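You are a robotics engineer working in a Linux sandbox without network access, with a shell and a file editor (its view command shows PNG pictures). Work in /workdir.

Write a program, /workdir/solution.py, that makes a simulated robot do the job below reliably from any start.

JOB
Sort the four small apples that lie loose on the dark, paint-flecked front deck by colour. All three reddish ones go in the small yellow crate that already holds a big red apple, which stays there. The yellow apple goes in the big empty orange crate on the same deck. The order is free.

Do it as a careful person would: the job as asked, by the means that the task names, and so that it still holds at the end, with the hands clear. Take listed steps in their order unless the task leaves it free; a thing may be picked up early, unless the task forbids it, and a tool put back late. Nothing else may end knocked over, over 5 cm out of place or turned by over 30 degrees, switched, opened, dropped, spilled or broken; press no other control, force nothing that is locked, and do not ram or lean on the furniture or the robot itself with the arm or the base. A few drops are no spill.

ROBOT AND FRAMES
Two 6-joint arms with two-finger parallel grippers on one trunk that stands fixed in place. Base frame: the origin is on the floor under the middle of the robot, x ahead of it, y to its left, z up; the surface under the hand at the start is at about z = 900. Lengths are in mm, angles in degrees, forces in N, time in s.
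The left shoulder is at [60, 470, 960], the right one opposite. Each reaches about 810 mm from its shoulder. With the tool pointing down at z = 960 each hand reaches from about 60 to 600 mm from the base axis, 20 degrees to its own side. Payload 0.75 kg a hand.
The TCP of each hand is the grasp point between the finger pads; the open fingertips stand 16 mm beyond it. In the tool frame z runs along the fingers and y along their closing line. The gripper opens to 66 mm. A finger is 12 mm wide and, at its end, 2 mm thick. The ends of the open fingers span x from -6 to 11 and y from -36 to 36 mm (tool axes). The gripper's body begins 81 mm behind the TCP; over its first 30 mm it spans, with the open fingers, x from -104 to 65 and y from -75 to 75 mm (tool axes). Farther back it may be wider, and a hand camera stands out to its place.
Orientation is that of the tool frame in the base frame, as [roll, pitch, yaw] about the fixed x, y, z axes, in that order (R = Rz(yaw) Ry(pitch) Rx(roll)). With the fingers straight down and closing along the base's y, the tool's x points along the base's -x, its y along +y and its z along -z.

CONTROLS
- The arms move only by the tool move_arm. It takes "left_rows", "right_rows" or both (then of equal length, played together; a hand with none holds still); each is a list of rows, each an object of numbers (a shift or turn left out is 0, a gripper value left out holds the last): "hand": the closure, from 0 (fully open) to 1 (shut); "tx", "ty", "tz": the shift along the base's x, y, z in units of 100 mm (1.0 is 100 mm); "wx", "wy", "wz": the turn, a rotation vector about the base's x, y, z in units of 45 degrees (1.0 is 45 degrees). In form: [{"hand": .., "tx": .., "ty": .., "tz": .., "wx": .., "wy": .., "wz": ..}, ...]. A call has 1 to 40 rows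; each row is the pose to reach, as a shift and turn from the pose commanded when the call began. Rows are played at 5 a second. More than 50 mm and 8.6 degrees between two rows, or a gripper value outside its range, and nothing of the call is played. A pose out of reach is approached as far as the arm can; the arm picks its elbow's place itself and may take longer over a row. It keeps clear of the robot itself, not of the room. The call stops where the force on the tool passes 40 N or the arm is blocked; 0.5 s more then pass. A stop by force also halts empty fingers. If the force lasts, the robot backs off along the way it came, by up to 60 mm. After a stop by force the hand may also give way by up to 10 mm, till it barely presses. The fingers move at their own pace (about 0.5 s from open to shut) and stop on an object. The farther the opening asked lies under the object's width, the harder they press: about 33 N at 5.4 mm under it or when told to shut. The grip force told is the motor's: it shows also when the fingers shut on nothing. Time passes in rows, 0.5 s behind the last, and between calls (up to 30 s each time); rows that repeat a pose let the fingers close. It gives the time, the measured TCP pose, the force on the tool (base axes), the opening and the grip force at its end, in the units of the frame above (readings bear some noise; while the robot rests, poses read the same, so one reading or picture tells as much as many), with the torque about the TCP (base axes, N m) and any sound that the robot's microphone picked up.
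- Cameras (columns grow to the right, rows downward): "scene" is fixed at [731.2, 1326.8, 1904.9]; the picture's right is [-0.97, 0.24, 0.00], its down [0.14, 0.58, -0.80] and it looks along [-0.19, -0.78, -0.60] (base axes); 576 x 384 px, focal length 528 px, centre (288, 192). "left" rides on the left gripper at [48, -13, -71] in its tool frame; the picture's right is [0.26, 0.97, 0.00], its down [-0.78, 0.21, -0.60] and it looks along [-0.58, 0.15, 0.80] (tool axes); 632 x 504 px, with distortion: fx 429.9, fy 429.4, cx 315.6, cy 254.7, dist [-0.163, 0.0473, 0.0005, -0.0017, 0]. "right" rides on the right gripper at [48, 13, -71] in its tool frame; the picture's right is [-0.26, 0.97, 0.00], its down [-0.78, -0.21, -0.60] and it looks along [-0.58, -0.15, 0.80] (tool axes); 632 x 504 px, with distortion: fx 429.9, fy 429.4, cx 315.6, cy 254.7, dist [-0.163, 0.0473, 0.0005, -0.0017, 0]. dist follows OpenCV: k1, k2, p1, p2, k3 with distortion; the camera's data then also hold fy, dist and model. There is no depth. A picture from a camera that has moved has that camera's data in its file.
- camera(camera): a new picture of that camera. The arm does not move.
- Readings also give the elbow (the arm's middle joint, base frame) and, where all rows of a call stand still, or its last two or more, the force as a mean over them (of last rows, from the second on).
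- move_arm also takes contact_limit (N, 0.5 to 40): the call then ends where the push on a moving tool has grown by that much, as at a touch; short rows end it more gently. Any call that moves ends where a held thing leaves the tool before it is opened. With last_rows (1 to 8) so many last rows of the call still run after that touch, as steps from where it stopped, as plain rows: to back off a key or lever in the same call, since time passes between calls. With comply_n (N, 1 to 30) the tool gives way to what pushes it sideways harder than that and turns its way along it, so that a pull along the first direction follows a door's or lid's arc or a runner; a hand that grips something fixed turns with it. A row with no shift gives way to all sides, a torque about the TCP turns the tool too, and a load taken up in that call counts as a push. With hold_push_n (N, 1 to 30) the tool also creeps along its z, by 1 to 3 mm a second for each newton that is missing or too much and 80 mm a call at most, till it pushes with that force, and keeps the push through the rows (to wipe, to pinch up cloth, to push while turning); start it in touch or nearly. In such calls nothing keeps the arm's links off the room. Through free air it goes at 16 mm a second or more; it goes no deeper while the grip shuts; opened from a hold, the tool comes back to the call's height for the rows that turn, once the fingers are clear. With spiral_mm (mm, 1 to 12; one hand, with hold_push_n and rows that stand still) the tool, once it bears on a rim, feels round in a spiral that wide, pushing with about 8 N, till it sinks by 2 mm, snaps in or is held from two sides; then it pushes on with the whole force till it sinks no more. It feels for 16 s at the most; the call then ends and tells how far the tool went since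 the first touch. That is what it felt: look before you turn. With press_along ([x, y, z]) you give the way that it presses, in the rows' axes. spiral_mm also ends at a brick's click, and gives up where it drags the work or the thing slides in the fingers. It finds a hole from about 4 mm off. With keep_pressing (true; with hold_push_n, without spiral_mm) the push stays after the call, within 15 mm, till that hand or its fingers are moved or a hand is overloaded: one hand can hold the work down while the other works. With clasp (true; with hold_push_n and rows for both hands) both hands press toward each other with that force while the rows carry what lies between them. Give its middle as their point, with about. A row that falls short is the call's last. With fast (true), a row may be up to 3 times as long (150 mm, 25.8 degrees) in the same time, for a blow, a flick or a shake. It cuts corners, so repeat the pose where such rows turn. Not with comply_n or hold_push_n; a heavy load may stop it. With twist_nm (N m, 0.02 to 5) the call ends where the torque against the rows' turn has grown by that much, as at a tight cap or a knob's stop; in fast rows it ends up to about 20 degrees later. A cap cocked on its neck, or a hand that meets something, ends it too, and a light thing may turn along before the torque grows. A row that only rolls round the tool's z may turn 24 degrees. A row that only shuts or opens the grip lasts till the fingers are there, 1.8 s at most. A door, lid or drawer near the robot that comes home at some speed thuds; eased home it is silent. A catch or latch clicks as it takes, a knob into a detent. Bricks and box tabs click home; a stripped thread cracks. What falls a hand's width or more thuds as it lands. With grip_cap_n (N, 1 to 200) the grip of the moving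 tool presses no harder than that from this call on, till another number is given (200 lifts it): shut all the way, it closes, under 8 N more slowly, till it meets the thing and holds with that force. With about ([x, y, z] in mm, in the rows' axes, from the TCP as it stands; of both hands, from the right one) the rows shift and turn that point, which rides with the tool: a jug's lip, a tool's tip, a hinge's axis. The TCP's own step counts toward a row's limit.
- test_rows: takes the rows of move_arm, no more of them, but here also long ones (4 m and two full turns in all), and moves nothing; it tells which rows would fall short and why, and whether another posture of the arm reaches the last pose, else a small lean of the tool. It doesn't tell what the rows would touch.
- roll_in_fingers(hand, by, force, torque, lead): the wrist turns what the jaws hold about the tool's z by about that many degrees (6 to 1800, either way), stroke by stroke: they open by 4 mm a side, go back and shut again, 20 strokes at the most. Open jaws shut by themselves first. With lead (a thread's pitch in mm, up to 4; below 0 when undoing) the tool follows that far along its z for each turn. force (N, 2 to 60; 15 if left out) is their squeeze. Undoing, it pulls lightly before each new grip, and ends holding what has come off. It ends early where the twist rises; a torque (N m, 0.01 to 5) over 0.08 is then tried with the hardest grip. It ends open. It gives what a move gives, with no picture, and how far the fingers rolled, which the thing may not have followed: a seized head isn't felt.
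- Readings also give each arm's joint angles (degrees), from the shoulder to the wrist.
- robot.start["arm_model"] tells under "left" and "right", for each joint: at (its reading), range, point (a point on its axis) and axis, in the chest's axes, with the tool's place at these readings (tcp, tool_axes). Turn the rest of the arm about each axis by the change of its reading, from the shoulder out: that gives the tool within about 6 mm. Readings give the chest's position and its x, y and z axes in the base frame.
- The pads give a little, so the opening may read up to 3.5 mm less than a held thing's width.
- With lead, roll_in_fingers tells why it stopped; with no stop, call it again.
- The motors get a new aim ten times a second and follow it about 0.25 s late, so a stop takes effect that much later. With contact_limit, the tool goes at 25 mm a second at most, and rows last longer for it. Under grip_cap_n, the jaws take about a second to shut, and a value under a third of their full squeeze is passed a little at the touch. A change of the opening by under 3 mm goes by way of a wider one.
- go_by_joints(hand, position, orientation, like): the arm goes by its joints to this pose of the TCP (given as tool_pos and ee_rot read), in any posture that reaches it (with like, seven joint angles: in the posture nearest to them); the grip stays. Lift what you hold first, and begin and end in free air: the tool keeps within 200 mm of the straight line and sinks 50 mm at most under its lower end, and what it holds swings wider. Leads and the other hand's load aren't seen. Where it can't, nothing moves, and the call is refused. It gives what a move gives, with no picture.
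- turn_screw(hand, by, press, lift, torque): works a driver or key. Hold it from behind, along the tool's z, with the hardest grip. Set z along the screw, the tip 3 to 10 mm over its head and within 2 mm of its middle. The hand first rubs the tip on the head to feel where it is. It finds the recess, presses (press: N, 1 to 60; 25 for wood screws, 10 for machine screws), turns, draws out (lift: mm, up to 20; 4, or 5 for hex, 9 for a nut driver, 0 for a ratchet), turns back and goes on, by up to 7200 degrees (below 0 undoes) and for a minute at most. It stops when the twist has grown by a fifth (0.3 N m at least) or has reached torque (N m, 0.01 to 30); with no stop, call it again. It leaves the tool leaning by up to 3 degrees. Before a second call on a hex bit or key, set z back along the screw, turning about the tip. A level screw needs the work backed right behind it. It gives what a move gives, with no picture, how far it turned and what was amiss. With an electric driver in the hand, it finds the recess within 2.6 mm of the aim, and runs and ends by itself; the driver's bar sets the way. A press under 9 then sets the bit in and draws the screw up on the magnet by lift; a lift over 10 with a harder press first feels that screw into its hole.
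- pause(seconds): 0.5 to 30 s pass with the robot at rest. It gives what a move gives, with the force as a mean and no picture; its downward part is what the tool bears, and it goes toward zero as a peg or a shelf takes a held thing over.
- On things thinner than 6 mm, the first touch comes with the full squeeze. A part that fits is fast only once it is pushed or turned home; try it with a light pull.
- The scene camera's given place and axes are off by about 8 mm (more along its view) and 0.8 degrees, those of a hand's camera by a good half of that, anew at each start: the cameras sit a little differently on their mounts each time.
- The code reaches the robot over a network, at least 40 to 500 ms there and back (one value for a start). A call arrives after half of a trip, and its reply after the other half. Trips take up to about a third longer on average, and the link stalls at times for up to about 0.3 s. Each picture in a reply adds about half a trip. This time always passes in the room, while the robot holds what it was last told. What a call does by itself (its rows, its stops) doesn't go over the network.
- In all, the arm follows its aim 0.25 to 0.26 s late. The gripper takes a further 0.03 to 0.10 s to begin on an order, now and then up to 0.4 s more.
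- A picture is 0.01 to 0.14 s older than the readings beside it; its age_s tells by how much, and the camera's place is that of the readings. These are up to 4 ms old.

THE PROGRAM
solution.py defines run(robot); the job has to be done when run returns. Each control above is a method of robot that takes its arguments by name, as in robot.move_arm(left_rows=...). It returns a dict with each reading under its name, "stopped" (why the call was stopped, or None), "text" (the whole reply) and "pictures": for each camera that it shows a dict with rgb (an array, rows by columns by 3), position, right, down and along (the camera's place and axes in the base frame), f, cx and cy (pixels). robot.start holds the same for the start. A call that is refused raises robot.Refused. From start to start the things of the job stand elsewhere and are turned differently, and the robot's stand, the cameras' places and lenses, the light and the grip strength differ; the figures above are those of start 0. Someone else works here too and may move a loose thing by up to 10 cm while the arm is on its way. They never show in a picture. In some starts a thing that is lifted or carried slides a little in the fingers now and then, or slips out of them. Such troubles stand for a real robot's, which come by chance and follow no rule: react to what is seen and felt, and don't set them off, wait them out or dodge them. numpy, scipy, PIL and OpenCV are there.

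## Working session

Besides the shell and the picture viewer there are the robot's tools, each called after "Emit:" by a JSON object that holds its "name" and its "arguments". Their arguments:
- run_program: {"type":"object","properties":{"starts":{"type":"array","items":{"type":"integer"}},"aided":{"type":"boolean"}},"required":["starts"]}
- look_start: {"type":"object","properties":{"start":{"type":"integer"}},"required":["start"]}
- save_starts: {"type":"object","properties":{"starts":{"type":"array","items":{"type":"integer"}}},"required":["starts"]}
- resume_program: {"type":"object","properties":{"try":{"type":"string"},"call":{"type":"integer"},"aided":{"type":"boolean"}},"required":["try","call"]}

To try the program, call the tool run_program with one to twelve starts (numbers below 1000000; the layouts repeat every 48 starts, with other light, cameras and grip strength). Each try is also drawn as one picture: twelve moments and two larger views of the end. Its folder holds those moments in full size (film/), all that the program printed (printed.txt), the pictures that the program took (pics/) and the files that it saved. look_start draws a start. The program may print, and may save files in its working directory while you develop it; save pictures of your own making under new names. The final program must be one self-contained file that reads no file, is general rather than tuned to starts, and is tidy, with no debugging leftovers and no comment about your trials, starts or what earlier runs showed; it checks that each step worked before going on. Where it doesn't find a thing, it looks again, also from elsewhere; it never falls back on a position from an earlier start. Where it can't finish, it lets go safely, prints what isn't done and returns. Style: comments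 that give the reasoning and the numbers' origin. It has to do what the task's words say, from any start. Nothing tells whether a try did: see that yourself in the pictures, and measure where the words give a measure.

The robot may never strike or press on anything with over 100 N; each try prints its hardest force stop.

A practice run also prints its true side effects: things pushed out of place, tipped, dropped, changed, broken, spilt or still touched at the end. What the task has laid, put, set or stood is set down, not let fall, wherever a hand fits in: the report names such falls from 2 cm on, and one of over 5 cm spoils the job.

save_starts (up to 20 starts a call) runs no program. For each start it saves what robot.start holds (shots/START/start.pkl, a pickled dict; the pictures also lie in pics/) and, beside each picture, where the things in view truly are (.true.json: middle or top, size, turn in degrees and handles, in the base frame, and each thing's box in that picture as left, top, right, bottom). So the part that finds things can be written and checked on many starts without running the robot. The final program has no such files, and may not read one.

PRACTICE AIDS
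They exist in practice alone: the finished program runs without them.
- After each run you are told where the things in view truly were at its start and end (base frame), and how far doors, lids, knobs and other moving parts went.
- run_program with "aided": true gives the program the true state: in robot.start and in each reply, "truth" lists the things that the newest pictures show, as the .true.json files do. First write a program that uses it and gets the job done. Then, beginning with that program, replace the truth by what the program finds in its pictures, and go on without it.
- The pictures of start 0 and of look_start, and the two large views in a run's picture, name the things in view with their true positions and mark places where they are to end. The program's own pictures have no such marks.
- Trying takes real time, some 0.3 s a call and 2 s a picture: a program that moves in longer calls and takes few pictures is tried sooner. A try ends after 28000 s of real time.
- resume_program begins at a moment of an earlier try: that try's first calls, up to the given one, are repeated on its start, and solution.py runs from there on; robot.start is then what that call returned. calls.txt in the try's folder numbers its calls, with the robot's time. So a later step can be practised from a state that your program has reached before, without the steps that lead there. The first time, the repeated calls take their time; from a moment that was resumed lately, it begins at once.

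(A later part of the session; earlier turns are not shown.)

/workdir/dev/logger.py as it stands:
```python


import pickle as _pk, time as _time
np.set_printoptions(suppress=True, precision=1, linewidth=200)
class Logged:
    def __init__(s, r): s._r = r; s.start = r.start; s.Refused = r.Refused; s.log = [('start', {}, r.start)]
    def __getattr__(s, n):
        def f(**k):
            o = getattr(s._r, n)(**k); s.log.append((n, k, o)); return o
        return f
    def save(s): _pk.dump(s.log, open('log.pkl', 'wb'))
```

```bash
cd /workdir && ls && wc -l parts/*.py && cat build.sh && cat parts/10_arm.py
```

```text
__pycache__
build.sh
dev
dump.py
g.png
m_left0.png
m_left1.png
m_right0.png
m_right1.png
m_scene0.png
m_scene1.png
parts
pics
runs
shots
solution.py
start0
  311 parts/10_arm.py
  138 parts/20_things.py
  257 parts/30_see.py
   94 parts/35_calibrate.py
  156 parts/40_plan.py
  413 parts/50_job.py
 1369 total
#!/bin/bash
cd /workdir
if [ "$1" = final ]; then cat parts/*.py | grep -v '^ *DBG(' > solution.py; else cat parts/*.py dev/logger.py dev/debug.py $1 > solution.py; fi
python -m py_compile solution.py
import contextlib
import copy
import functools
import itertools
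from collections import Counter

import cv2
import numpy as np
from scipy.ndimage import gaussian_filter1d, map_coordinates, maximum_filter
from scipy.optimize import least_squares
from scipy.spatial.transform import Rotation

X, Y, Z = np.eye(3)
norm = np.linalg.norm


class Setback(Exception):
    """A step did not work out; the job looks again and goes on from what it sees."""


def turn(vector):
    """Rotation matrices for rotation vectors given in degrees."""
    vector = np.asarray(vector, float)
    return Rotation.from_rotvec(vector.reshape(-1, 3), degrees=True).as_matrix().reshape(vector.shape + (3,))


def about(axis, angle):
    return turn(np.multiply.outer(angle, axis))


def turn_between(old, new):
    return Rotation.from_matrix(new @ old.T).as_rotvec(degrees=True)


def unit(vector):
    return vector / np.maximum(norm(vector, axis=-1, keepdims=True), 1e-9)


def angle(a, b):
    return np.degrees(np.arccos(np.clip((unit(a) * unit(b)).sum(-1), -1, 1)))


def camera_axes(picture):
    return np.array([picture["right"], picture["down"], picture["along"]])


def evolve(cost, bounds, niches, keep=220):
    """Sample within the bounds, then vary the best of each niche; gives these, cheapest first."""
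    random = np.random.default_rng(0)
    low, high = np.array(bounds, float).T
    samples = random.uniform(low, high, (3000 * len(low), len(low)))
    for spread in (0.1, 0.07, 0.05, 0.03, 0.02, 0.01, None):
        costs = cost(samples)
        order = np.argsort(costs)
        firsts = np.unique((samples[order] - low) // niches, axis=0, return_index=True)[1]
        best = order[np.sort(firsts)[:keep]]
        if spread is None:
            return samples[best], costs[best]
        changes = random.normal(size=(25, len(best), len(low))) * spread * (high - low)
        changes[0] = 0
        changes *= random.random(changes.shape) < 0.6
        samples = np.clip(samples[best] + changes, low, high).reshape(-1, len(low))


# ---------------------------------------------------------------------------------------------
# Arms
# ---------------------------------------------------------------------------------------------

# Distances between the joint points of robot.start["arm_model"]. The upper arm is cranked, so
# that the arm is straight when the elbow reads CRANK.
UPPER_ARM, FOREARM, WRIST_TO_TCP, CRANK = 305.9, 300.0, 199.7, 11.3
# Joint angles q are those of waist, shoulder, elbow, forearm roll, wrist pitch and spin. These
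# limits are their ranges less a few degrees, and 15 degrees short of a straight elbow or wrist.
JOINT_MIN = np.array([-120, -95, 27, -90, 15, -171])
JOINT_MAX = np.array([120, 66, 150, 90, 122, 171])
# Where shoulder and elbow move in opposite senses, their friction of up to 6 N m reads as a force
# on the arm's lever. On a lever shorter than this, that comes near the 40 N that stop a move.
STRETCHED = 165.0
OPEN, EMPTY = 66.0, 25.0  # the full opening, and one below which the fingers hold no apple
FINGERS_DOWN = np.diag([-1.0, 1.0, -1.0])
# The open gripper as rows of balls (first, last, count; a ball is x, y, z and radius in the tool
# frame), from the given spans and from pictures of it. One half is listed, the other mirrors it.
FINGER = np.vstack([np.linspace(*row) for row in [
    ((7, 34, 15, 2), (27, 59, -45, 2), 7), ((-1, 34, 15, 2), (-24, 59, -50, 2), 7),  # its outer edges
    ((17, 38, -15, 2), (27, 42, -45, 2), 4), ((-14, 38, -18, 2), (-24, 42, -50, 2), 4)]])  # its inner edges
HALF_GRIPPER = np.vstack([FINGER] + [np.linspace(*row) for row in [
    ((-14, 54, -62, 8), (14, 54, -62, 8), 3),  # the finger's carriage
    ((-16, 73, -77, 3), (16, 73, -77, 3), 3), ((-24, 71, -95, 6), (14, 71, -95, 6), 3),  # the rail's end
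    ((-103, 21, -104, 5), (-58, 21, -121, 5), 4), ((-32, 8, -90, 9), (-32, 8, -110, 9), 2),  # the bracket
    ((25, 6, -86, 7), (38, 6, -86, 7), 2), ((-8, 2, -128, 34), (0, 2, -170, 40), 2)]])  # camera stalk, motors


def lever(q):
    """The elbow's distance from the line between shoulder and TCP, in the arm's plane."""
    bend, roll, pitch = np.radians([q[..., 2] - CRANK, q[..., 3], q[..., 4]])
    hand = WRIST_TO_TCP * (np.cos(pitch) + 1j * np.sin(pitch) * np.cos(roll))
    return UPPER_ARM * np.sin(np.minimum(np.angle(UPPER_ARM + np.exp(1j * bend) * (FOREARM + hand)), np.pi / 2))


class Arm:
    """One arm: its true joint angles q and TCP pose p, R, and moves that make up for its friction."""

    def __init__(self, robot, side):
        self.robot, self.side = robot, side
        self.sign = 1 if side == "left" else -1
        self.shoulder = np.array([60.0, 470.0 * self.sign, 960.0])
        self.bias = np.zeros(6)  # how far the joints truly stand from their readings
        self.offset = np.zeros(3)  # how far the shoulder truly lies from its given place
        self.loaded = False
        self.read(robot.start)
        self.goal, self.sense = self.q, np.ones(6)  # where the joints were sent, and which way they went last
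        self.command = None  # the joint angles that rows count from; None while they aren't known
        picture = robot.start["pictures"][side]
        self.given_lens = (picture["position"] - self.p) @ self.R
        self.given_axes = camera_axes(picture) @ self.R
        self.mount(self.given_lens, self.given_axes)

    # Readings

    def read(self, reply):
        self.locate(np.array(reply[self.side + "_tool_pos"], float),
                    Rotation.from_euler("xyz", reply[self.side + "_ee_rot"], degrees=True).as_matrix())
        self.opening = reply[self.side + "_opening"]
        DBG(setattr(self, 'force', np.array(reply[self.side + "_ft_force"], float)) or '')

    def locate(self, p, R):
        self.q = self.joints(p + self.offset, R) + self.bias
        self.p, self.R = self.pose(self.q)

    def as_read(self, q):
        p, R = self.pose(q - self.bias)
        return p - self.offset, R

    def photograph(self):
        """A picture from the hand. Its camera's place is a fresher reading of the pose, too."""
        picture = self.robot.camera(camera=self.side)["pictures"][self.side]
        R = Rotation.from_matrix(camera_axes(picture).T @ self.given_axes).as_matrix()
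        self.locate(picture["position"] - R @ self.given_lens, R)
        return picture

    def mount(self, lens, axes):
        """Set the camera's place and axes in the tool frame. Its housing lies behind the lens."""
        self.lens, self.lens_axes = lens, axes
        self.gripper = np.vstack([HALF_GRIPPER, HALF_GRIPPER * [1, -1, 1, 1], np.r_[lens - 12.5 * axes[2], 13]])

    def camera(self, q, error=np.zeros(12)):
        """The camera's place and axes. An error adds to bias (6) and offset (3), and turns the camera (3)."""
        p, R = self.pose(q + error[..., :6])
        R = R @ turn(error[..., 9:])
        return p + error[..., 6:9] + R @ self.lens, self.lens_axes @ np.swapaxes(R, -1, -2)

    def correct(self, error):
        """Take in the error that a calibration has found."""
        self.bias, self.q, self.goal, self.command = np.array([self.bias, self.q, self.goal, self.command]) + error[:6]
        self.offset, self.shoulder = np.array([self.offset, self.shoulder]) + error[6:9]
        self.p, self.R = self.pose(self.q)
        self.mount(turn(error[9:]) @ self.lens, self.lens_axes @ turn(error[9:]).T)

    # Kinematics and shape

    def joints(self, p, R):
        """Joint angles (elbow up) for poses; a pose out of reach gives a straight elbow."""
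        wrist = p - WRIST_TO_TCP * R[..., 2] - self.shoulder
        cos_bend = ((wrist ** 2).sum(-1) - UPPER_ARM ** 2 - FOREARM ** 2) / (2 * UPPER_ARM * FOREARM)
        bend = np.arccos(np.clip(cos_bend, -1, 1))
        waist = np.arctan2(wrist[..., 1], wrist[..., 0])
        upper = (np.arctan2(norm(wrist[..., :2], axis=-1), wrist[..., 2])
                 - np.arctan2(FOREARM * np.sin(bend), UPPER_ARM + FOREARM * np.cos(bend)))
        waist, upper, bend = np.degrees([waist, upper, bend])
        m = about(Y, -upper - bend) @ about(Z, -waist) @ R
        roll, pitch, spin = np.degrees([np.arctan2(m[..., 1, 2], m[..., 0, 2]),
                                        np.arccos(np.clip(m[..., 2, 2], -1, 1)),
                                        np.arctan2(m[..., 2, 1], -m[..., 2, 0])])
        return np.stack([waist, upper - CRANK, bend + CRANK, roll, pitch, spin], -1)

    def pose(self, q):
        waist, upper, elbow, roll, pitch, spin = q.T
        fore = about(Z, waist) @ about(Y, upper + elbow)
        R = fore @ about(Z, roll) @ about(Y, pitch) @ about(Z, spin)
        return self.elbow(q) + FOREARM * fore[..., 2] + WRIST_TO_TCP * R[..., 2], R

    def elbow(self, q):
        return self.shoulder + UPPER_ARM * (about(Z, q[..., 0]) @ about(Y, q[..., 1] + CRANK))[..., 2]

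    def attitude(self, p, lean, side_lean, spin):
        """Fingers down, then leaning away from the shoulder and sideways, spun about their length.

        With no spin they close across the arm's plane and the camera is on the shoulder's side.
        """
        out = p - self.shoulder
        bearing = np.degrees(np.arctan2(out[..., 1], out[..., 0]))
        return about(Z, bearing) @ about(Y, -lean) @ about(X, side_lean) @ about(Z, spin) @ FINGERS_DOWN

    def least_lean(self, p, span=585.0):
        """The outward lean at which the wrist is no farther than span from the shoulder."""
        out = p - self.shoulder
        far = norm(out, axis=-1)
        at_tcp = np.arccos(np.clip((far ** 2 + WRIST_TO_TCP ** 2 - span ** 2) / (2 * far * WRIST_TO_TCP), -1, 1))
        return np.maximum(0, np.degrees(np.arccos(-out[..., 2] / far) - at_tcp))

    def gripper_points(self, p, R):
        return p[..., None, :] + self.gripper[:, :3] @ np.swapaxes(R, -1, -2)

    def fingers(self):
        """Points along each finger's edges, in the tool frame and at the present opening."""
        return [(FINGER[:, :3] - (OPEN - self.opening) / 2 * Y) * [1, side, 1] for side in (-1, 1)]

    def limbs(self):
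        """The arm as a few convex parts, each given by points and a thickness round them."""
        body = self.gripper_points(self.p, self.R)[self.gripper[:, 2] < -55]
        bones = [self.shoulder, self.elbow(self.q), self.p - WRIST_TO_TCP * self.R[:, 2], body.mean(0)]
        return ([(self.p + finger @ self.R.T, 8) for finger in self.fingers()] + [(body, 16)]
                + [(np.array(ends), 42) for ends in itertools.pairwise(bones)])

    # Moves

    def lifted(self, q, height):
        """Shoulder and elbow lift together, the wrist gives a little: near the deck, that is straight up."""
        way = np.array([0, -1, -0.2, 0, 0.3, 0])
        return q + way * height / norm(self.pose(q + way)[0] - self.pose(q)[0])

    def above(self, q, level):
        """Lifted, if need be, till all of the hand and what it holds is above the level."""
        for _ in range(2):
            p, R = self.pose(q)
            lowest = min((self.gripper_points(p, R)[:, 2] - self.gripper[:, 3]).min(), p[2] - 40 * self.loaded)
            q = self.lifted(q, max(level - lowest, 0))
        return q

    def travel(self, q, level):
        """Go up to the level, and over to the joint angles or, if they are lower, to above them."""
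        way = [self.above(point, level) for point in np.linspace(self.above(self.goal, level), self.above(q, level), 10)]
        # Back from a stretch it goes over a ridge, so that shoulder and elbow first both lift, then both sink.
        bent = next((number for number, point in enumerate(way) if lever(point) > STRETCHED), -1)
        if way[bent][1] < way[0][1] and way[bent][2] > way[0][2]:
            ridge = (way[0] + way[bent]) / 2
            ridge[1:3] = way[bent][1] - 2, way[0][2] - 2
            way[1:bent] = [ridge]
        self.move(*way)

    def touch_down(self, q, step):
        """The last stretch of a descent. The hand will end as much too low or high as it is now, so aim off by that."""
        try:
            self.move(self.lifted(q, np.clip(self.pose(self.goal)[0][2] - self.p[2], -4, 10)), step=step)
        except Setback:
            if norm(self.p - self.pose(q)[0]) > 10:  # a touch just short of the end is as good as arriving
                raise

    def grip(self, opening):
        self.move(self.goal, hand=1 - opening / OPEN)

    def move(self, *goals, step=35.0, **extra):
        """Pass through the joint angles, by about step mm a row. A stop that friction explains doesn't end that."""
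        way = []
        for start, end in itertools.pairwise([self.goal, *goals]):
            count = max(norm(self.pose(end)[0] - self.pose(start)[0]) / step, np.abs(end - start).max() / 7)
            way += list(np.linspace(start, end, int(count) + 2)[1:])
        for _ in range(8):
            stopped = self.play([self.lead(q) for q in way], extra)
            if not stopped:
                return
            DBG('  STOP', stopped[:100], self.q, lever(self.q), self.force)
            self.goal = self.q
            if "force" not in stopped or lever(self.q) > STRETCHED:
                break
            way = way[np.argmin(norm(way - self.q, axis=1)) + 1:] or way[-1:]
        raise Setback(f"the {self.side} arm: {stopped}")

    def lead(self, q):
        """The command that takes the joints on to q.

        Each comes to rest off its command by an amount that depends on the way it went last (readings
        against commands; the shoulder's is for a reach of 500 mm). Left so, a lifted hand ends 35 mm low.
        """
        self.sense = np.where(np.abs(q - self.goal) > 0.01, q - self.goal, self.sense)
        self.goal = q
        lag = np.where(self.sense > 0, [-0.1, 0.3, -0.07, 0, -0.17, 0], [0.1, 2.45, 0.8, 0, 0.35, 0])
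        lag[1] *= norm((self.pose(q)[0] - self.shoulder)[:2]) / 500
        return q - lag

    def play(self, commands, extra):
        """Send commands as rows of at most 50 mm and 8.6 degrees. Gives the reason if they weren't all played."""
        if self.command is None:
            self.anchor()
        steps = []
        for start, end in itertools.pairwise([self.command, *commands]):
            (p0, R0), (p1, R1) = self.pose(start), self.pose(end)
            count = max(norm(p1 - p0) / 47, norm(turn_between(R0, R1)) / 7.3)
            steps += list(np.linspace(start, end, int(count) + 2)[1:])
        # 16 rows turn by 120 degrees at most, where rotation vectors still add up nearly straight.
        for first in range(0, len(steps), 16):
            p0, R0 = self.as_read(self.command)
            part = steps[first:first + 16]
            rows = [dict(zip(("tx", "ty", "tz", "wx", "wy", "wz"), np.r_[(p - p0) / 100, turn_between(R0, R) / 45].tolist()),
                         **extra) for p, R in map(self.as_read, part)]
            reply = self.robot.move_arm(**{self.side + "_rows": rows})
            self.read(reply)
            if reply["stopped"] or "out of reach" in reply["text"]:
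                self.command = self.q if "now the measured one" in reply["text"] else None
                return reply["stopped"] or "out of reach"
            self.command = part[-1]
        return None

    def anchor(self):
        """Make the command known: only go_by_joints takes an absolute one."""
        command = self.lifted(self.q, 8)
        p, R = self.as_read(command)
        like = np.insert((command - self.bias) * [-self.sign, 1, 1, -self.sign, 1, -self.sign], 2, 0)
        self.read(self.robot.go_by_joints(hand=self.side, position=p.tolist(), like=like.tolist(),
                                          orientation=Rotation.from_matrix(R).as_euler("xyz", degrees=True).tolist()))
        self.command = command
```

```bash
cd /workdir && cat parts/20_things.py parts/30_see.py
```

```text
# ---------------------------------------------------------------------------------------------
# Things
#
# Each thing has three numbers, its fit, that pictures must tell. outline() gives points of its
# outline as a camera sees it, with the directions out of it there, in the thing's own axes;
# place() takes such points to the base frame. Both also work on many fits at once.
# ---------------------------------------------------------------------------------------------

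DECK = 900.0
# Measured on the crates: both have upright walls and floors this thick and corners this round,
# and the foot is this much narrower than the rim on each side.
WALL, FLOOR, CORNER, FOOT_INSET = 17.0, 7.0, 22.0, 3.3
FLAT = 0.9  # the height of an apple's middle over the radius of its outline
BIG = 37.0  # a radius between the small apples' (29 to 34 mm) and the big one's (41 mm)
LEEWAY = 4.0  # how much nearer than to other things the hand may come to a small apple in a crate


def corner_distance(x, y):
    """Signed distance from the quarter plane where both x and y are negative."""
    return np.hypot(np.maximum(x, 0), np.maximum(y, 0)) + np.minimum(np.maximum(x, y), 0)


class Crate:
    """An open crate standing on the deck. Its fit is x, y and the bearing of its long side."""

    def __init__(self, colour, tint, length, width, height):
        self.colour, self.tint = colour, tint
        self.half, self.rim = np.array([length, width]) / 2, DECK + height
        self.fit = None

    def place(self, fit, local):
        return local @ about(Z, -fit[..., 2]) + fit[..., None, :] * [1, 1, 0]

    def outline(self, fit, eye, count=48):
        """A side that faces the camera shows its foot against the background, any other its rim."""
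        out = np.repeat([X, Y, -X, -Y], count // 4, axis=0)
        along = np.cross(Z, out) * np.tile(np.linspace(-1, 1, count // 4), 4)[:, None]
        local = out * np.r_[self.half, 0] + along * np.r_[self.half - CORNER, 0]
        facing = ((eye - self.place(fit, local)) * (out @ about(Z, -fit[..., 2]))).sum(-1, keepdims=True) > 0
        return local + np.where(facing, (DECK + 3.5) * Z - FOOT_INSET * out, self.rim * Z), out

    def likeness(self, view):
        return view.tinted(self.tint)

    def outside(self, points):
        """How far points lie outside the outer wall, seen from above; below zero within it."""
        local = (points[..., :2] - self.fit[:2]) @ about(Z, self.fit[2])[:2, :2]
        return corner_distance(*np.moveaxis(np.abs(local) - self.half + CORNER, -1, 0)) - CORNER

    def distance(self, points):
        return corner_distance(np.abs(self.outside(points) + WALL / 2) - WALL / 2, points[..., 2] - self.rim)

    def hides(self, points, eye):
        """Whether a wall stands between the points and the eye."""
        to_rim = (eye - points) * (self.rim - points[..., 2:]) / (eye[2] - points[..., 2:])
        way = [self.outside(points + share * to_rim) for share in (0, 0.5, 1)]
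        return (np.min(way, axis=0) < 3) & (np.max(way, axis=0) > -WALL - 3)

    def floor(self):
        """Where an apple's middle may go: bounds in the crate's axes, and the points that they mean."""
        x, y = self.half - WALL - 30
        return [(-x, x), (-y, y)], lambda v: self.place(self.fit, np.c_[v, np.full(len(v), DECK + FLOOR)])


class Patch:
    """A small part of the deck to set an apple down on."""

    def __init__(self, middle):
        self.middle = middle

    def floor(self):
        return [(-10, 10)] * 2, lambda v: np.c_[v + self.middle[:2], np.full(len(v), DECK)]


class Apple:
    """A ball lying on the deck or in a crate. Its fit is x, y and the radius."""

    def __init__(self, fit, crate):
        self.fit, self.crate = np.array(fit, float), crate
        self.big = self.radius > BIG
        self.doubt = 10.0  # how far off its place may be
        self.hues = []  # its hue in each view that showed it
        self.radii = []  # its radius in each view that showed it whole and from afar
        self.tries = 0  # how often a hand has set out for it

    def inherit(self, earlier):
        """Take over what is known of the apple seen about here before, unless that looked quite different."""
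        alike = self.colour == earlier.colour or abs(np.median(self.hues) - np.median(earlier.hues)) < 0.2
        if alike and self.big == earlier.big:
            self.hues, self.radii, self.tries = earlier.hues + self.hues, earlier.radii + self.radii, earlier.tries
            if earlier.doubt < self.doubt and norm(earlier.centre - self.centre) < 2 * self.doubt:
                self.fit, self.crate, self.doubt = earlier.fit, earlier.crate, earlier.doubt

    @property
    def ground(self):
        return DECK + FLOOR if self.crate else DECK

    @property
    def colour(self):
        """Hues are under 0.40 on the reddish apples and over 0.50 on the yellow one."""
        return "big" if self.big else "yellow" if np.median(self.hues) > 0.45 else "red"

    @property
    def centre(self):
        return self.place(self.fit, np.zeros((1, 3)))[0]

    @property
    def radius(self):
        return self.fit[2]

    @property
    def girth(self):
        return np.median(self.radii or [self.radius])

    def place(self, fit, local):
        """Its own axes are scaled to the radius."""
        fit = fit[..., None, :]
        return local * fit[..., 2:] + fit * [1, 1, FLAT] + self.ground * Z

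    def outline(self, fit, eye, count=48):
        centre = self.place(fit, np.zeros((1, 3)))
        radius = norm(self.place(fit, X[None]) - centre, axis=-1, keepdims=True)
        toward, sine = unit(eye - centre), radius / norm(eye - centre, axis=-1, keepdims=True)
        first = unit(np.cross(toward, X))
        round_it = np.linspace(0, 2 * np.pi, count, endpoint=False)[:, None]
        local = (sine * toward + np.sqrt(np.abs(1 - sine ** 2))
                 * (first * np.cos(round_it) + np.cross(toward, first) * np.sin(round_it)))
        return local, local / radius

    def likeness(self, view):
        return view.fruit

    def distance(self, points):
        """The big apple gets a wider berth; a touch does no harm to a small one that is in its crate."""
        berth = 2 if self.big else -LEEWAY if self.crate else 0
        return norm(points - self.centre, axis=-1) - self.radius - berth


# ---------------------------------------------------------------------------------------------
# Seeing
# ---------------------------------------------------------------------------------------------

# The part of the deck that is searched, in x and in y: all that the hands reach, with a margin.
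FIELD = [(230, 900), (-620, 760)]


class View:
    """A picture with the place (eye) and axes of its camera."""

    def __init__(self, picture, eye=None, axes=None):
        self.eye = np.array(picture["position"], float) if eye is None else eye
        self.axes = camera_axes(picture) if axes is None else axes
        self.focal = np.array([picture["f"], picture.get("fy", picture["f"])])
        self.middle = np.array([picture["cx"], picture["cy"]])
        self.distortion = picture.get("dist", np.zeros(5))[:4]
        self.from_hand = False
        self.rgb = cv2.GaussianBlur(picture["rgb"].astype(np.float32), (0, 0), 0.8)
        red, green, blue = np.moveaxis(self.rgb, -1, 0)
        # Apples and crates are warm; the deck with its rust, the grass and the machines are not.
        self.warm = (red - blue > 42) & (blue < 0.66 * red) & (green < 1.03 * red)
        # Glare adds green and blue to a crate's colour at about 0.7 to 1, so this stays the same
        # from its shady side to its sunny one.
        self.tint = (green - 0.7 * blue) / (red + 1)
        self.deck = blue > green + 2  # the deck's paint is purple, grass and leaves are not
        self.fruit = self.warm
        self.free = np.zeros_like(self.warm)  # where the robot isn't in the way
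        self.free[2:-2, 2:-2] = True

    def edge_gaps(self):
        """For each of 12 bearings, how far each pixel is from an edge that faces about that way."""
        slopes = np.array([cv2.Sobel(self.rgb, cv2.CV_32F, *order) for order in ((1, 0), (0, 1))])
        steepest = norm(slopes, axis=0).argmax(-1)[None, ..., None]
        across, down = np.take_along_axis(slopes, steepest, -1)[..., 0]
        edge = cv2.Canny(across.astype(np.int16), down.astype(np.int16), 20, 40, L2gradient=True) > 0
        facing = np.arctan2(down, across)
        alike = np.abs(np.sin(facing - np.arange(12)[:, None, None] * np.pi / 12)) < np.sin(np.radians(15))
        return np.array([cv2.distanceTransform(np.uint8(~mask), cv2.DIST_L2, 3) for mask in edge & alike])

    def tinted(self, tint):
        return self.warm & (np.abs(self.tint - tint) < 0.04 + 0.1 * tint)

    def placed(self, eye, axes):
        """The same picture with its camera elsewhere."""
        other = copy.copy(self)
        other.eye, other.axes = eye, axes
        return other

    def shifted(self, error):
        """The error is a shift and a turn of the camera."""
        return self.placed(self.eye + error[:3], self.axes @ turn(error[3:]).T)

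    def project(self, points):
        x, y, ahead = np.moveaxis((points - self.eye) @ self.axes.T, -1, 0)
        # What lies beside or behind the camera is put far outside the picture.
        ahead = np.maximum(ahead, 0.4 * np.hypot(x, y) + 1e-6)
        x, y = x / ahead, y / ahead
        k1, k2, p1, p2 = self.distortion
        r2 = x * x + y * y
        gain = 1 + k1 * r2 + k2 * r2 * r2 + 2 * (p1 * y + p2 * x)
        return np.stack([x * gain + p2 * r2, y * gain + p1 * r2], -1) * self.focal + self.middle

    def pixels(self, points):
        """Row and column of points; those out of sight land on the border, which isn't free."""
        column, row = np.moveaxis(np.rint(self.project(points)).astype(int), -1, 0)
        return np.clip(row, 0, self.free.shape[0] - 1), np.clip(column, 0, self.free.shape[1] - 1)

    def cover(self, points, thickness):
        """The pixels of the convex body that the points span."""
        body = points[:, None] + thickness * unit(np.array(list(itertools.product((-1.0, 0, 1), repeat=3))))
        hull = cv2.convexHull(np.rint(self.project(body.reshape(-1, 3))).astype(np.int32))
        return cv2.fillConvexPoly(np.zeros(self.free.shape, np.uint8), hull, 1) > 0

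    def hide(self, parts):
        for points, thickness in parts:
            self.free &= ~self.cover(points, thickness)

    def mark_fruit(self, crates):
        """Fruit is what is warm and isn't the tint of a crate that is in that part of the picture."""
        self.fruit = self.warm.copy()
        for crate in crates:
            ring = crate.place(crate.fit, crate.outline(crate.fit, self.eye)[0]) * [1, 1, 0]
            self.fruit &= ~(self.tinted(crate.tint) & self.cover(np.vstack([ring + DECK * Z, ring + crate.rim * Z]), 4))

    def doubt(self, points):
        """How far off this view may place things that lie at the points."""
        wobble = 0.014 if self.from_hand else 0.003  # how far off its aim is after calibration, in radians
        return wobble * ((self.eye - points) ** 2).sum(-1) / np.maximum(self.eye[2] - points[..., 2], 1)

    def sees(self, points, crates=()):
        seen = self.free[self.pixels(points)]
        for crate in crates:
            seen &= ~crate.hides(points, self.eye)
        return seen


def outline_score(view, thing, fits, warp=lambda points: points):
    """For each fit, the share of the outline with the thing's colour within and none without."""
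    vote = (2.0 * thing.likeness(view) - 1) * view.free
    local, out = thing.outline(fits, view.eye, 32 if isinstance(thing, Crate) else 8)
    # Wide margins draw a search toward the thing, narrow ones settle it.
    return np.mean([(vote[view.pixels(warp(thing.place(fits, local - margin * out)))]
                     - np.maximum(vote[view.pixels(warp(thing.place(fits, local + margin * out)))], 0)).mean(-1)
                    for margin in (6, 16, 36)], axis=0)


def edges(view, thing, reach, crates=()):
    """Follow the picture across the thing's outline, reach mm to either side, to its true edge.

    Gives the outline's points that have an edge, the edges' pixels, the normals there, and how
    many mm outside the outline the edges lie.
    """
    local, out = thing.outline(thing.fit, view.eye)
    scale = view.focal[0] / norm(thing.place(thing.fit, local) - view.eye, axis=-1).mean()
    # Steps of half a pixel, and 3 pixels more at each end to see what lies on either side of an edge.
    half = int(2 * max(reach * scale, 2)) + 6
    across = thing.place(thing.fit, local + out * np.arange(-half, half + 1)[:, None, None] / (2 * scale))
    uv = view.project(across).astype(np.float32)
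    colours = cv2.remap(view.rgb, uv[..., 0], uv[..., 1], cv2.INTER_LINEAR)
    red, green, blue = np.moveaxis(gaussian_filter1d(colours, 1.5, axis=0, order=1), -1, 0)
    like, warm, seen = thing.likeness(view)[view.pixels(across)], view.warm[view.pixels(across)], view.sees(across, crates)
    # Against the deck the warmth falls, whatever its white flecks do; against warm things any colour may change.
    strength = np.where(warm[12:], norm([red, green, blue], axis=0)[6:-6], (blue - red)[6:-6])
    # An apple tinges the floor beside it, so its own colour beyond an edge only makes that count less.
    beyond = np.where(like[12:], 0.0 if isinstance(thing, Crate) else 0.6, 1)
    strength = strength * beyond * (like[:-12] & seen[:-12] & seen[12:])
    found, step = strength.max(0) > 1.5, strength.argmax(0) + 6
    edge = uv[step, np.arange(len(local))]
    sight = thing.place(thing.fit, local) - view.eye
    outward = thing.place(thing.fit, local + out) - thing.place(thing.fit, local)
    tangent = np.cross(outward, Z if isinstance(thing, Crate) else unit(sight))
    normal = unit(view.project(view.eye + sight + tangent) - view.project(view.eye + sight))[:, ::-1] * [1, -1]
    # An edge is good to 0.6 pixels, and the things' shapes to 0.8 mm.
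    return local[found], edge[found], normal[found] / np.hypot(0.6, 0.8 * scale), (step[found] - half) / (2 * scale)


def misfit(view, thing, fit, found, usual):
    """How far the edges lie off the outline; far beyond the usual, they count less and less."""
    local, edge, normal, _ = found
    off = ((view.project(thing.place(fit, local)) - edge) * normal).sum(-1)
    return np.sign(off) * usual * np.sqrt(np.log1p((off / usual) ** 2))


def settle(views, thing, reaches, doubt, crates=()):
    """Fit a thing to its edges in the views. Gives the share of its outline that the best view confirms."""
    prior = thing.fit
    for reach in reaches:
        found = [edges(view, thing, reach, crates) for view in views]
        thing.fit = least_squares(
            lambda fit: np.concatenate([(fit - prior) / doubt]
                                       + [misfit(v, thing, fit, f, reach / 3) for v, f in zip(views, found)]),
            thing.fit, ftol=1e-4).x
    return max((np.abs(misfit(v, thing, thing.fit, f, 10)) < 2).sum() for v, f in zip(views, found)) / 48


def find_crate(views, crate, bounds):
    """Search the views for a crate. Gives the best fit and the share of the outline that it has edges for."""
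    fits, _ = evolve(lambda fits: -sum(outline_score(view, crate, fits) for view in views),
                     bounds, [60, 60, 30], keep=25)
    trial = copy.copy(crate)
    trial.fit = fits[0]
    share = settle(views, trial, (15, 8, 4), [30, 30, 15])
    return trial.fit, share


def skin_evidence(view, apple, fits, crates):
    """For each fit: how much of that disc is in sight, how much of this is fruit, and how much is not even warm."""
    local, _ = apple.outline(fits, view.eye, 12)
    disc = apple.place(fits, np.concatenate([local * 0.85, local * 0.6, local[:, ::3] * 0.3], 1))
    seen, pixels = view.sees(disc, crates) & (view.doubt(disc.mean(1, keepdims=True)) < 14), view.pixels(disc)
    count = np.maximum(seen.sum(-1), 1)
    return seen.mean(-1), (view.fruit[pixels] & seen).sum(-1) / count, (~view.warm[pixels] & seen).sum(-1) / count


def rim_evidence(view, apple, fits, crates, tolerance):
    """For each fit: the shares of the outline that are in sight with, and without, an edge running along it."""
    rim = apple.place(fits, apple.outline(fits, view.eye, 32)[0])
    uv = view.project(rim)
    run = np.roll(uv, 1, axis=1) - np.roll(uv, -1, axis=1)
    gaps = view.edge_gaps
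    bearing = np.rint(np.arctan2(-run[..., 0], run[..., 1]) / np.pi * len(gaps)).astype(int) % len(gaps)
    near = np.hypot(1.2, tolerance * view.focal[0] / norm(rim - view.eye, axis=-1))
    edge, seen = np.clip(2 - gaps[bearing, *view.pixels(rim)] / (0.7 * near), 0, 1), view.sees(rim, crates)
    return (seen * edge).mean(-1), (seen * (1 - edge)).mean(-1)


def skin_colours(view, apple, crates):
    """Colours from all over the apple's disc, keeping clear of any crate's rim in front of it."""
    local = apple.outline(apple.fit, view.eye)[0] * np.sqrt(np.linspace(0.02, 0.85, 20))[:, None, None]
    disc = apple.place(apple.fit, local.reshape(-1, 3))
    pixels = view.pixels(disc)
    return view.rgb[pixels][view.warm[pixels] & view.sees(disc) & view.sees(disc - 10 * Z, crates)]


def find_apples(view, crates):
    """The apples that a view shows on the deck and in the crates.

    Colour only tells where one might be, since apples tinge the crate round them. Round edges decide.
    """
    view.mark_fruit(crates)
    fits = np.stack(np.meshgrid(*[np.arange(*ends, 4.0) for ends in FIELD], [29.0, 32, 35, 41]), -1).reshape(-1, 3)
    probe = Apple(fits[0], None)
    nearly_fruit = cv2.dilate((view.fruit & view.free).astype(np.uint8), np.ones((15, 15))) > 0
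    fits = fits[nearly_fruit[view.pixels(probe.place(fits, 0.5 * np.array([X, Y, -X, -Y])))].sum(1) > 1]
    for crate in crates:
        fits = fits[np.abs(crate.outside(fits) + WALL / 2) > fits[:, 2] - 8]
    in_sight, fruit, cold = skin_evidence(view, probe, fits, crates)
    fits = fits[(in_sight > 0.3) & (fruit > 0.25) & (cold < 0.15)]
    view, apples, scores = copy.copy(view), [], None
    while len(fits):
        if scores is None:
            scores = np.dot([1, -0.5], rim_evidence(view, probe, fits, crates, 3)) * np.sqrt(fits[:, 2] / 32)
        if scores.max() < 0.2:
            break
        fit = fits[scores.argmax()]
        scores[(norm(fits - fit, axis=1) < 15) & ((fits[:, 2] > BIG) == (fit[2] > BIG))] = 0
        apple = Apple(fit, next((crate for crate in crates if crate.outside(fit) < 0), None))
        # A crate's floor is higher than the deck, so the same disc means a place nearer to the camera.
        apple.fit[:2] += (view.eye - fit)[:2] * (apple.ground - DECK) / (view.eye[2] - DECK)
        settle([view], apple, (4, 3), [10, 10, 3], crates)
        (edged,), (bare,) = rim_evidence(view, apple, apple.fit[None], crates, 2)
        red, green, blue = skin_colours(view, apple, crates).T
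        around = view.cover(apple.centre[None], 1.6 * apple.radius) & ~view.warm & view.free
        on_deck = view.deck[around].sum() > 0.15 * around.sum()
        if edged < max(0.35, 1.5 * bare) or not 27 < apple.radius < 45 or len(red) < 100 or not (apple.crate or on_deck):
            continue
        # This hue runs from 0 for red to 1 for yellow. The big apple is a deeper red than the others:
        # a good quarter of it is under 0.08, against 0.15 at the least.
        hue = (green - blue) / (red - blue)
        if not apple.big == (apple.radius > BIG) == (np.percentile(hue, 28) < 0.115):
            continue
        # Reddish apples are partly yellow, so the reddest part tells. Overexposed red looks yellower.
        apple.hues.append(np.percentile(hue, 8) - 0.08 * np.mean(red >= 250))
        apple.doubt = view.doubt(apple.centre) / edged ** 2
        # From close by, an apple with high shoulders looks larger than a wider one without.
        if edged > 0.65 and norm(apple.centre - view.eye) > 270:
            apple.radii.append(apple.radius)
        DBG(note=apple, ev=np.array([edged, bare, *np.ravel(skin_evidence(view, apple, apple.fit[None], crates)), apple.hues[0], np.percentile(hue, 28)]))
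        apples.append(apple)
        view.free = view.free & ~view.cover(apple.centre[None], 1.15 * apple.radius)
        fits, scores = fits[norm(fits[:, :2] - fit[:2], axis=1) > 0.75 * (fits[:, 2] + fit[2])], None
    return apples


def narrowest(view, apple):
    """The level direction in which an apple, seen from above, is narrowest."""
    local, _, _, bulge = edges(view, apple, 5)
    bearing = np.arctan2(local[:, 1], local[:, 0])[:, None] * [1, 2, 3]
    # Of the outline's waves, only the second changes the width.
    waves = np.c_[np.cos(bearing), np.sin(bearing), np.ones(len(local))]
    sizes = least_squares(lambda k: np.r_[waves @ k - bulge, k / 3], np.zeros(7), loss="cauchy", f_scale=0.7).x
    middle = np.arctan2(-sizes[4], -sizes[1]) / 2
    return np.array([np.cos(middle), np.sin(middle), 0])
```

```bash
cd /workdir && cat parts/35_calibrate.py parts/40_plan.py
```

```text
# ---------------------------------------------------------------------------------------------
# Calibration
# ---------------------------------------------------------------------------------------------

# The outline that an open finger shows the hand's camera, in the tool frame (measured in its
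# pictures): down the outer edge, across the tip and up the inner edge.
FINGER_OUTLINE = np.array([(15.2, 48.2, -17.6), (8.0, 33.2, 17.4), (-2.0, 33.0, 16.8), (-14.2, 36.3, -18.2)])
# How far off the scene camera is said to be, and how large the parts of an arm's error usually are.
SCENE_DOUBT = np.repeat([8, 0.8], 3)
ARM_DOUBT = np.array([1, 0.6, 1, 2.5, 2, 3, 5, 4, 4, 0.45, 0.45, 0.45])


def find_mount(arm, pictures):
    """The camera's true place and axes on the gripper, from where the open fingers show."""
    # The fingers are darker than anything else; the clipping keeps bright things from counting more.
    light = np.mean([np.log(np.clip(View(picture).rgb.max(2), 30, 130)) for picture in pictures], axis=0)
    view = View(pictures[0], arm.given_lens, arm.given_axes)
    lines = [np.linspace(a, b, count)[1:-1] for outline in (FINGER_OUTLINE, FINGER_OUTLINE[::-1] * [1, -1, 1])
             for a, b, count in zip(outline, outline[1:], (22, 9, 22))]
    points = np.vstack(lines)
    normal = unit(np.vstack([np.gradient(view.project(line), axis=0) for line in lines]))[:, ::-1] * [-1, 1]

    def light_at(uv):
        return map_coordinates(light, [uv[..., 1], uv[..., 0]], order=1, cval=np.nan)

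    shifts = np.array(list(itertools.product(np.arange(-14.0, 15), repeat=3)))
    uv = view.project(points - shifts[:, None])
    contrast = np.nan_to_num(np.clip(light_at(uv + 4 * normal) - light_at(uv - 4 * normal), -0.3, 0.4)).mean(1)
    error = np.r_[shifts[contrast.argmax()], 0, 0, 0]
    for reach in (8, 5, 3):
        across = view.shifted(error).project(points) + normal * np.arange(-reach, reach, 0.25)[:, None, None]
        rise = np.nan_to_num(gaussian_filter1d(light_at(across), 3, axis=0, order=1, mode="nearest"))
        edge, found = across[rise.argmax(0), np.arange(len(points))], rise.max(0) > 0.012
        error = least_squares(
            lambda e: np.r_[((view.shifted(e).project(points) - edge) * normal).sum(1)[found], e[:3] / 4, e[3:] / 0.3],
            error, loss="soft_l1").x
    return view.shifted(error).eye, view.shifted(error).axes


def align(scene, looks, crates, apples):
    """Find the errors of the scene camera and of the arms that make all views show the same things.

    looks gives, for each arm, its views with the joint angles that they were taken at. Gives the
    corrected scene view and each arm's error, and moves the things to where they then are.
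    """
    things = [*crates, *apples]
    first_fits = np.array([thing.fit for thing in things])
    # Neighbouring edge points err together, the more so on apples, which aren't quite balls.
    weights = [0.5] * len(crates) + [0.15] * len(apples)

    def unpack(numbers):
        errors, fits = np.split(numbers[6:], [len(looks) * len(ARM_DOUBT)])
        errors = dict(zip(looks, errors.reshape(len(looks), -1)))
        views = [view.placed(*arm.camera(q, errors[arm])) for arm in looks for view, q in looks[arm]]
        return [scene.shifted(numbers[:6])] + views, errors, fits.reshape(-1, 3)

    def residuals(numbers):
        views, errors, fits = unpack(numbers)
        parts = [numbers[:6] / SCENE_DOUBT, ((fits - first_fits) / [60, 60, 4]).ravel()]
        for arm, error in errors.items():
            # All of an arm's errors together leave the fingertips only some millimetres off.
            q = np.mean([q for _, q in looks[arm]], axis=0)
            parts += [error / ARM_DOUBT, (arm.pose(q + error[:6])[0] + error[6:9] - arm.pose(q)[0]) / 5]
        return np.concatenate(parts + [weights[t] * misfit(views[v], things[t], fits[t], edge, reach / 3)
                                       for v, t, edge in found])

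    numbers = np.concatenate([np.zeros(6), *[rough_error(arm, looks[arm], things) for arm in looks], *first_fits])
    views, errors, _ = unpack(numbers)
    for reach in (25, 15, 8, 4, 4):
        found = [(v, t, edges(view, thing, min(reach, 15), crates) if thing in apples else edges(view, thing, reach))
                 for v, view in enumerate(views) for t, thing in enumerate(things)]
        found = [item for item in found if len(item[2][0]) > 3]
        numbers = least_squares(residuals, numbers, max_nfev=10, ftol=1e-4).x
        views, errors, fits = unpack(numbers)
        for thing, fit in zip(things, fits):
            thing.fit = fit
    DBG('align', *[f"{v}{'yo'[t]}:{(np.abs(misfit(views[v], things[t], fits[t], e, 10)) < 2).sum()}/{len(e[0])}" for v, t, e in found if t < 2])
    return views[0], errors


def rough_error(arm, looks, things):
    """A first guess: the wrist's errors, which are the large ones, and a level shift for all others."""
    def cost(trials):
        total = (norm(trials[:, 3:], axis=1) / 100) ** 2
        for view, q in looks:
            eye, axes = arm.camera(q, np.pad(trials, [(0, 0), (3, 4)]))
            back = np.swapaxes(axes, 1, 2) @ view.axes
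            for thing in things:
                total -= outline_score(view, thing, thing.fit, lambda points: (points - eye[:, None]) @ back + view.eye)
        return total

    return np.pad(evolve(cost, [(-10, 10)] * 3 + [(-50, 50)] * 2, [5, 4, 7, 50, 50], keep=25)[0][0], (3, 4))


# ---------------------------------------------------------------------------------------------
# Planning
# ---------------------------------------------------------------------------------------------

PAD = 3.0  # the pads' middle, in the tool's x
STANDOFF = 58.0  # with an apple's middle this far ahead, the fingertips are 8 mm clear of its top
MACHINE = 800.0  # the machine behind the crates overhangs the deck from a little beyond this x
REACH = 755.0  # how far from the shoulder a hand can grasp on the deck, leaning by 60 degrees
UNFIT = 1000.0  # the cost of a pose that can't be used

# Lean beyond the least that reaches, side lean and spin.
ATTITUDES = [(-15, 40), (-40, 40), (-175, 175)]


def clearance(arm, p, R, things, ground):
    """The gripper's least distance from the things, the machine and what the apple lies on.

    The ground's height is known better than the things' places, so it is granted 6 mm.
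    """
    points = arm.gripper_points(p, R)
    gaps = [points[..., 2] - ground + 6, MACHINE - points[..., 0]] + [t.distance(points) for t in things]
    return (np.min(gaps, axis=0) - arm.gripper[:, 3]).min(-1)


def tightness(gap):
    """A cost for coming close: none from 16 mm on, steep below the 6 mm that places may be off."""
    return (np.maximum(16 - gap, 0) / 5) ** 2 + np.maximum(6 - gap, 0) ** 2 + UNFIT * (gap < -4)


def strain(arm, q):
    """A cost for a stretched arm, whose friction reads as force, and for a wound-up wrist."""
    beyond = np.maximum(JOINT_MIN - q + arm.bias, q - arm.bias - JOINT_MAX).max(-1)
    return ((np.maximum(STRETCHED + 10 - lever(q), 0) / 45) ** 3 + (np.maximum(112 - lever(q), 0) / 2) ** 2
            + (np.maximum(48 - q[..., 2], 0) / 15) ** 2 + (q[..., 3] / 60) ** 2 + (q[..., 5] / 300) ** 2
            + (UNFIT + 100 * beyond) * (beyond > 0))


def tipping(up, other, snug):
    """A cost for setting an apple down at another tilt than it lay, both given as up in tool axes.

    Up to 15 degrees or so it rocks back, beyond that it rolls. One that fills the gripper must not
    roll about any axis but the closing line, or it jams between the open fingers.
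    """
    return 4 * np.tanh((angle(up, other) / 22) ** 2) + snug * (np.degrees(up[..., 1] - other[..., 1]) / 7) ** 2


def grasp_clearance(arm, p, R, apple, things):
    """The clearance on the way to a grasp, which runs along the fingers."""
    near = [t for t in things if t is not apple and t.distance(apple.centre) < 220]
    return np.min([clearance(arm, p - back * R[..., 2], R, near, apple.ground) for back in (0, 20, 40, STANDOFF)], axis=0)


def way_out(R):
    """The steepest direction in which the open fingers slide off an apple without pushing it."""
    closing = R[..., 1]
    return unit(Z - closing * closing[..., 2:])


def plan_grasps(arm, apple, things, narrow, depth=3.0, up=None):
    """Attitudes to grasp the apple in, with their costs, cheapest first.

    The apple's middle is to lie depth beyond the TCP. If narrow is given, the fingers are to close
    along that direction; if up is, the apple will be set down with that tool direction upward.
    """
    def attitudes(v):
        return arm.attitude(apple.centre, arm.least_lean(apple.centre) + v[:, 0], v[:, 1], v[:, 2])

    def cost(v):
        R = attitudes(v)
        p = apple.centre - R @ [PAD, 0, depth]
        total = (np.maximum(*[strain(arm, arm.joints(p - back * R[:, :, 2], R)) for back in (0, STANDOFF + 25)])
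                 + tightness(grasp_clearance(arm, p, R, apple, things) - 2) + (angle(R[:, 2], -Z) / 40) ** 2)
        # Apples are up to 10 % wider slantwise than across, so the closing line is kept level.
        total += (np.degrees(R[:, 2, 1]) / (15 if narrow is None else 3)) ** 2
        if narrow is not None:
            total += (np.degrees(R[:, :, 1] @ np.cross(Z, narrow)) / 8) ** 2
        return total if up is None else total + tipping(R[:, 2], up, narrow is not None)

    samples, costs = evolve(cost, ATTITUDES, [15, 20, 20])
    return attitudes(samples), costs


def plan_release(arm, area, things, radius, snug, more, ups, up_costs, in_hand=None):
    """The cheapest pose to let an apple go in, such that so many more can follow it.

    The area gives bounds for two numbers and a function that makes ground points of them. The
    apple is upright when one of the tool directions ups is, each at its cost. Before the grasp,
    its place in the hand is still to be chosen. Gives the pose, that place and the cost.
    """
    bounds, ground_points = area
    middle = ground_points(np.mean(bounds, axis=1)[None])[0]
    things = [t for t in things if t.distance(middle) < 300]

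    def poses(v):
        spot = ground_points(v[:, :2]) + FLAT * radius * Z
        R = arm.attitude(spot, arm.least_lean(spot) + v[:, 2], v[:, 3], v[:, 4])
        held = PAD * X + v[:, 5:6] * Z if in_hand is None else np.broadcast_to(in_hand, spot.shape)
        return spot + np.maximum(v[:, 6:], 0) * Z - np.einsum("nij,nj->ni", R, held), R, spot, held

    def room_cost(v):
        p, R, _, held = poses(v)
        # Where the hand doesn't fit in all the way, it may stop a little short of the ground.
        short = np.maximum(v[:, 6], 0)
        return (strain(arm, arm.joints(p, R)) + tightness(release_clearance(arm, p, R, held, radius, things, middle[2]))
                + (held[:, 2] / 7) ** 2 + short / 2 + (np.maximum(short - 8, 0) / 2) ** 2)

    def cost(v):
        return room_cost(v) + (tipping(poses(v)[1][:, None, 2], ups, snug) + up_costs).min(1)

    samples, own = evolve(cost, [*bounds, *ATTITUDES, (-1, 4 if snug else 7), (-30, 30)],
                          [15, 15, 1000, 1000, 120, 1000, 1000])
    p, R, spot, held = poses(samples)
    total = own
    if more:
        # after[i, j]: what release j costs on top once an apple lies at spot i.
        to_hand = (norm(arm.gripper_points(p, R) - spot[:, None, None], axis=-1) - arm.gripper[:, 3]).min(-1)
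        gap = np.minimum(to_hand, norm(spot - spot[:, None], axis=-1) - radius) - radius + LEEWAY
        after = np.minimum(tightness(gap), 200)
        second = room_cost(samples) + after
        total = own + (second if more == 1 else second + (second[:, None] + after).min(-1)).min(-1)
    best = total.argmin()
    return (p[best], R[best]), held[best], own[best]


def release_clearance(arm, p, R, in_hand, radius, things, ground):
    """The clearance of the hand and the apple in it at a release, and of the hand on its way out."""
    centre = p + np.einsum("...ij,...j->...i", R, in_hand)
    return np.min([clearance(arm, p + out * way_out(R), R, things, ground) for out in (0, 25)]
                  + [t.distance(centre) - radius + 2 for t in things], axis=0)


def plan_look(arm, point, distance, level, slant, wrist=None):
    """Joint angles at which the hand is above the level and its camera sees the point from about that distance.

    It looks down on it as steeply as it can; slant is the angle off the vertical that still does.
    wrist, if given, is the forearm roll and wrist pitch to come near to.
    """
    def poses(v):
        R = arm.attitude(point, v[:, 0], v[:, 1], v[:, 2])
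        # The point is to show in the picture's upper middle, which the fingers leave free.
        ray = R @ (unit(np.array([0, -0.22, 1])) @ arm.lens_axes)
        return point - distance * v[:, 3:] * ray - R @ arm.lens, R, ray

    def cost(v):
        p, R, ray = poses(v)
        q = arm.joints(p, R)
        total = (2 * strain(arm, q) + tightness(clearance(arm, p, R, [], level - 10))
                 + (angle(ray, -Z) / slant) ** 2 + ((v[:, 3] - 1) / 0.15) ** 2)
        return total if wrist is None else total + (norm(q[:, 3:5] - wrist, axis=1) / 12) ** 2

    samples, costs = evolve(cost, [(-30, 80), *ATTITUDES[1:], (0.7, 2)], [30, 40, 60, 10])
    if costs[0] >= UNFIT:
        raise Setback(f"the {arm.side} hand can't look there")
    return arm.joints(*poses(samples[:1])[:2])[0]
```

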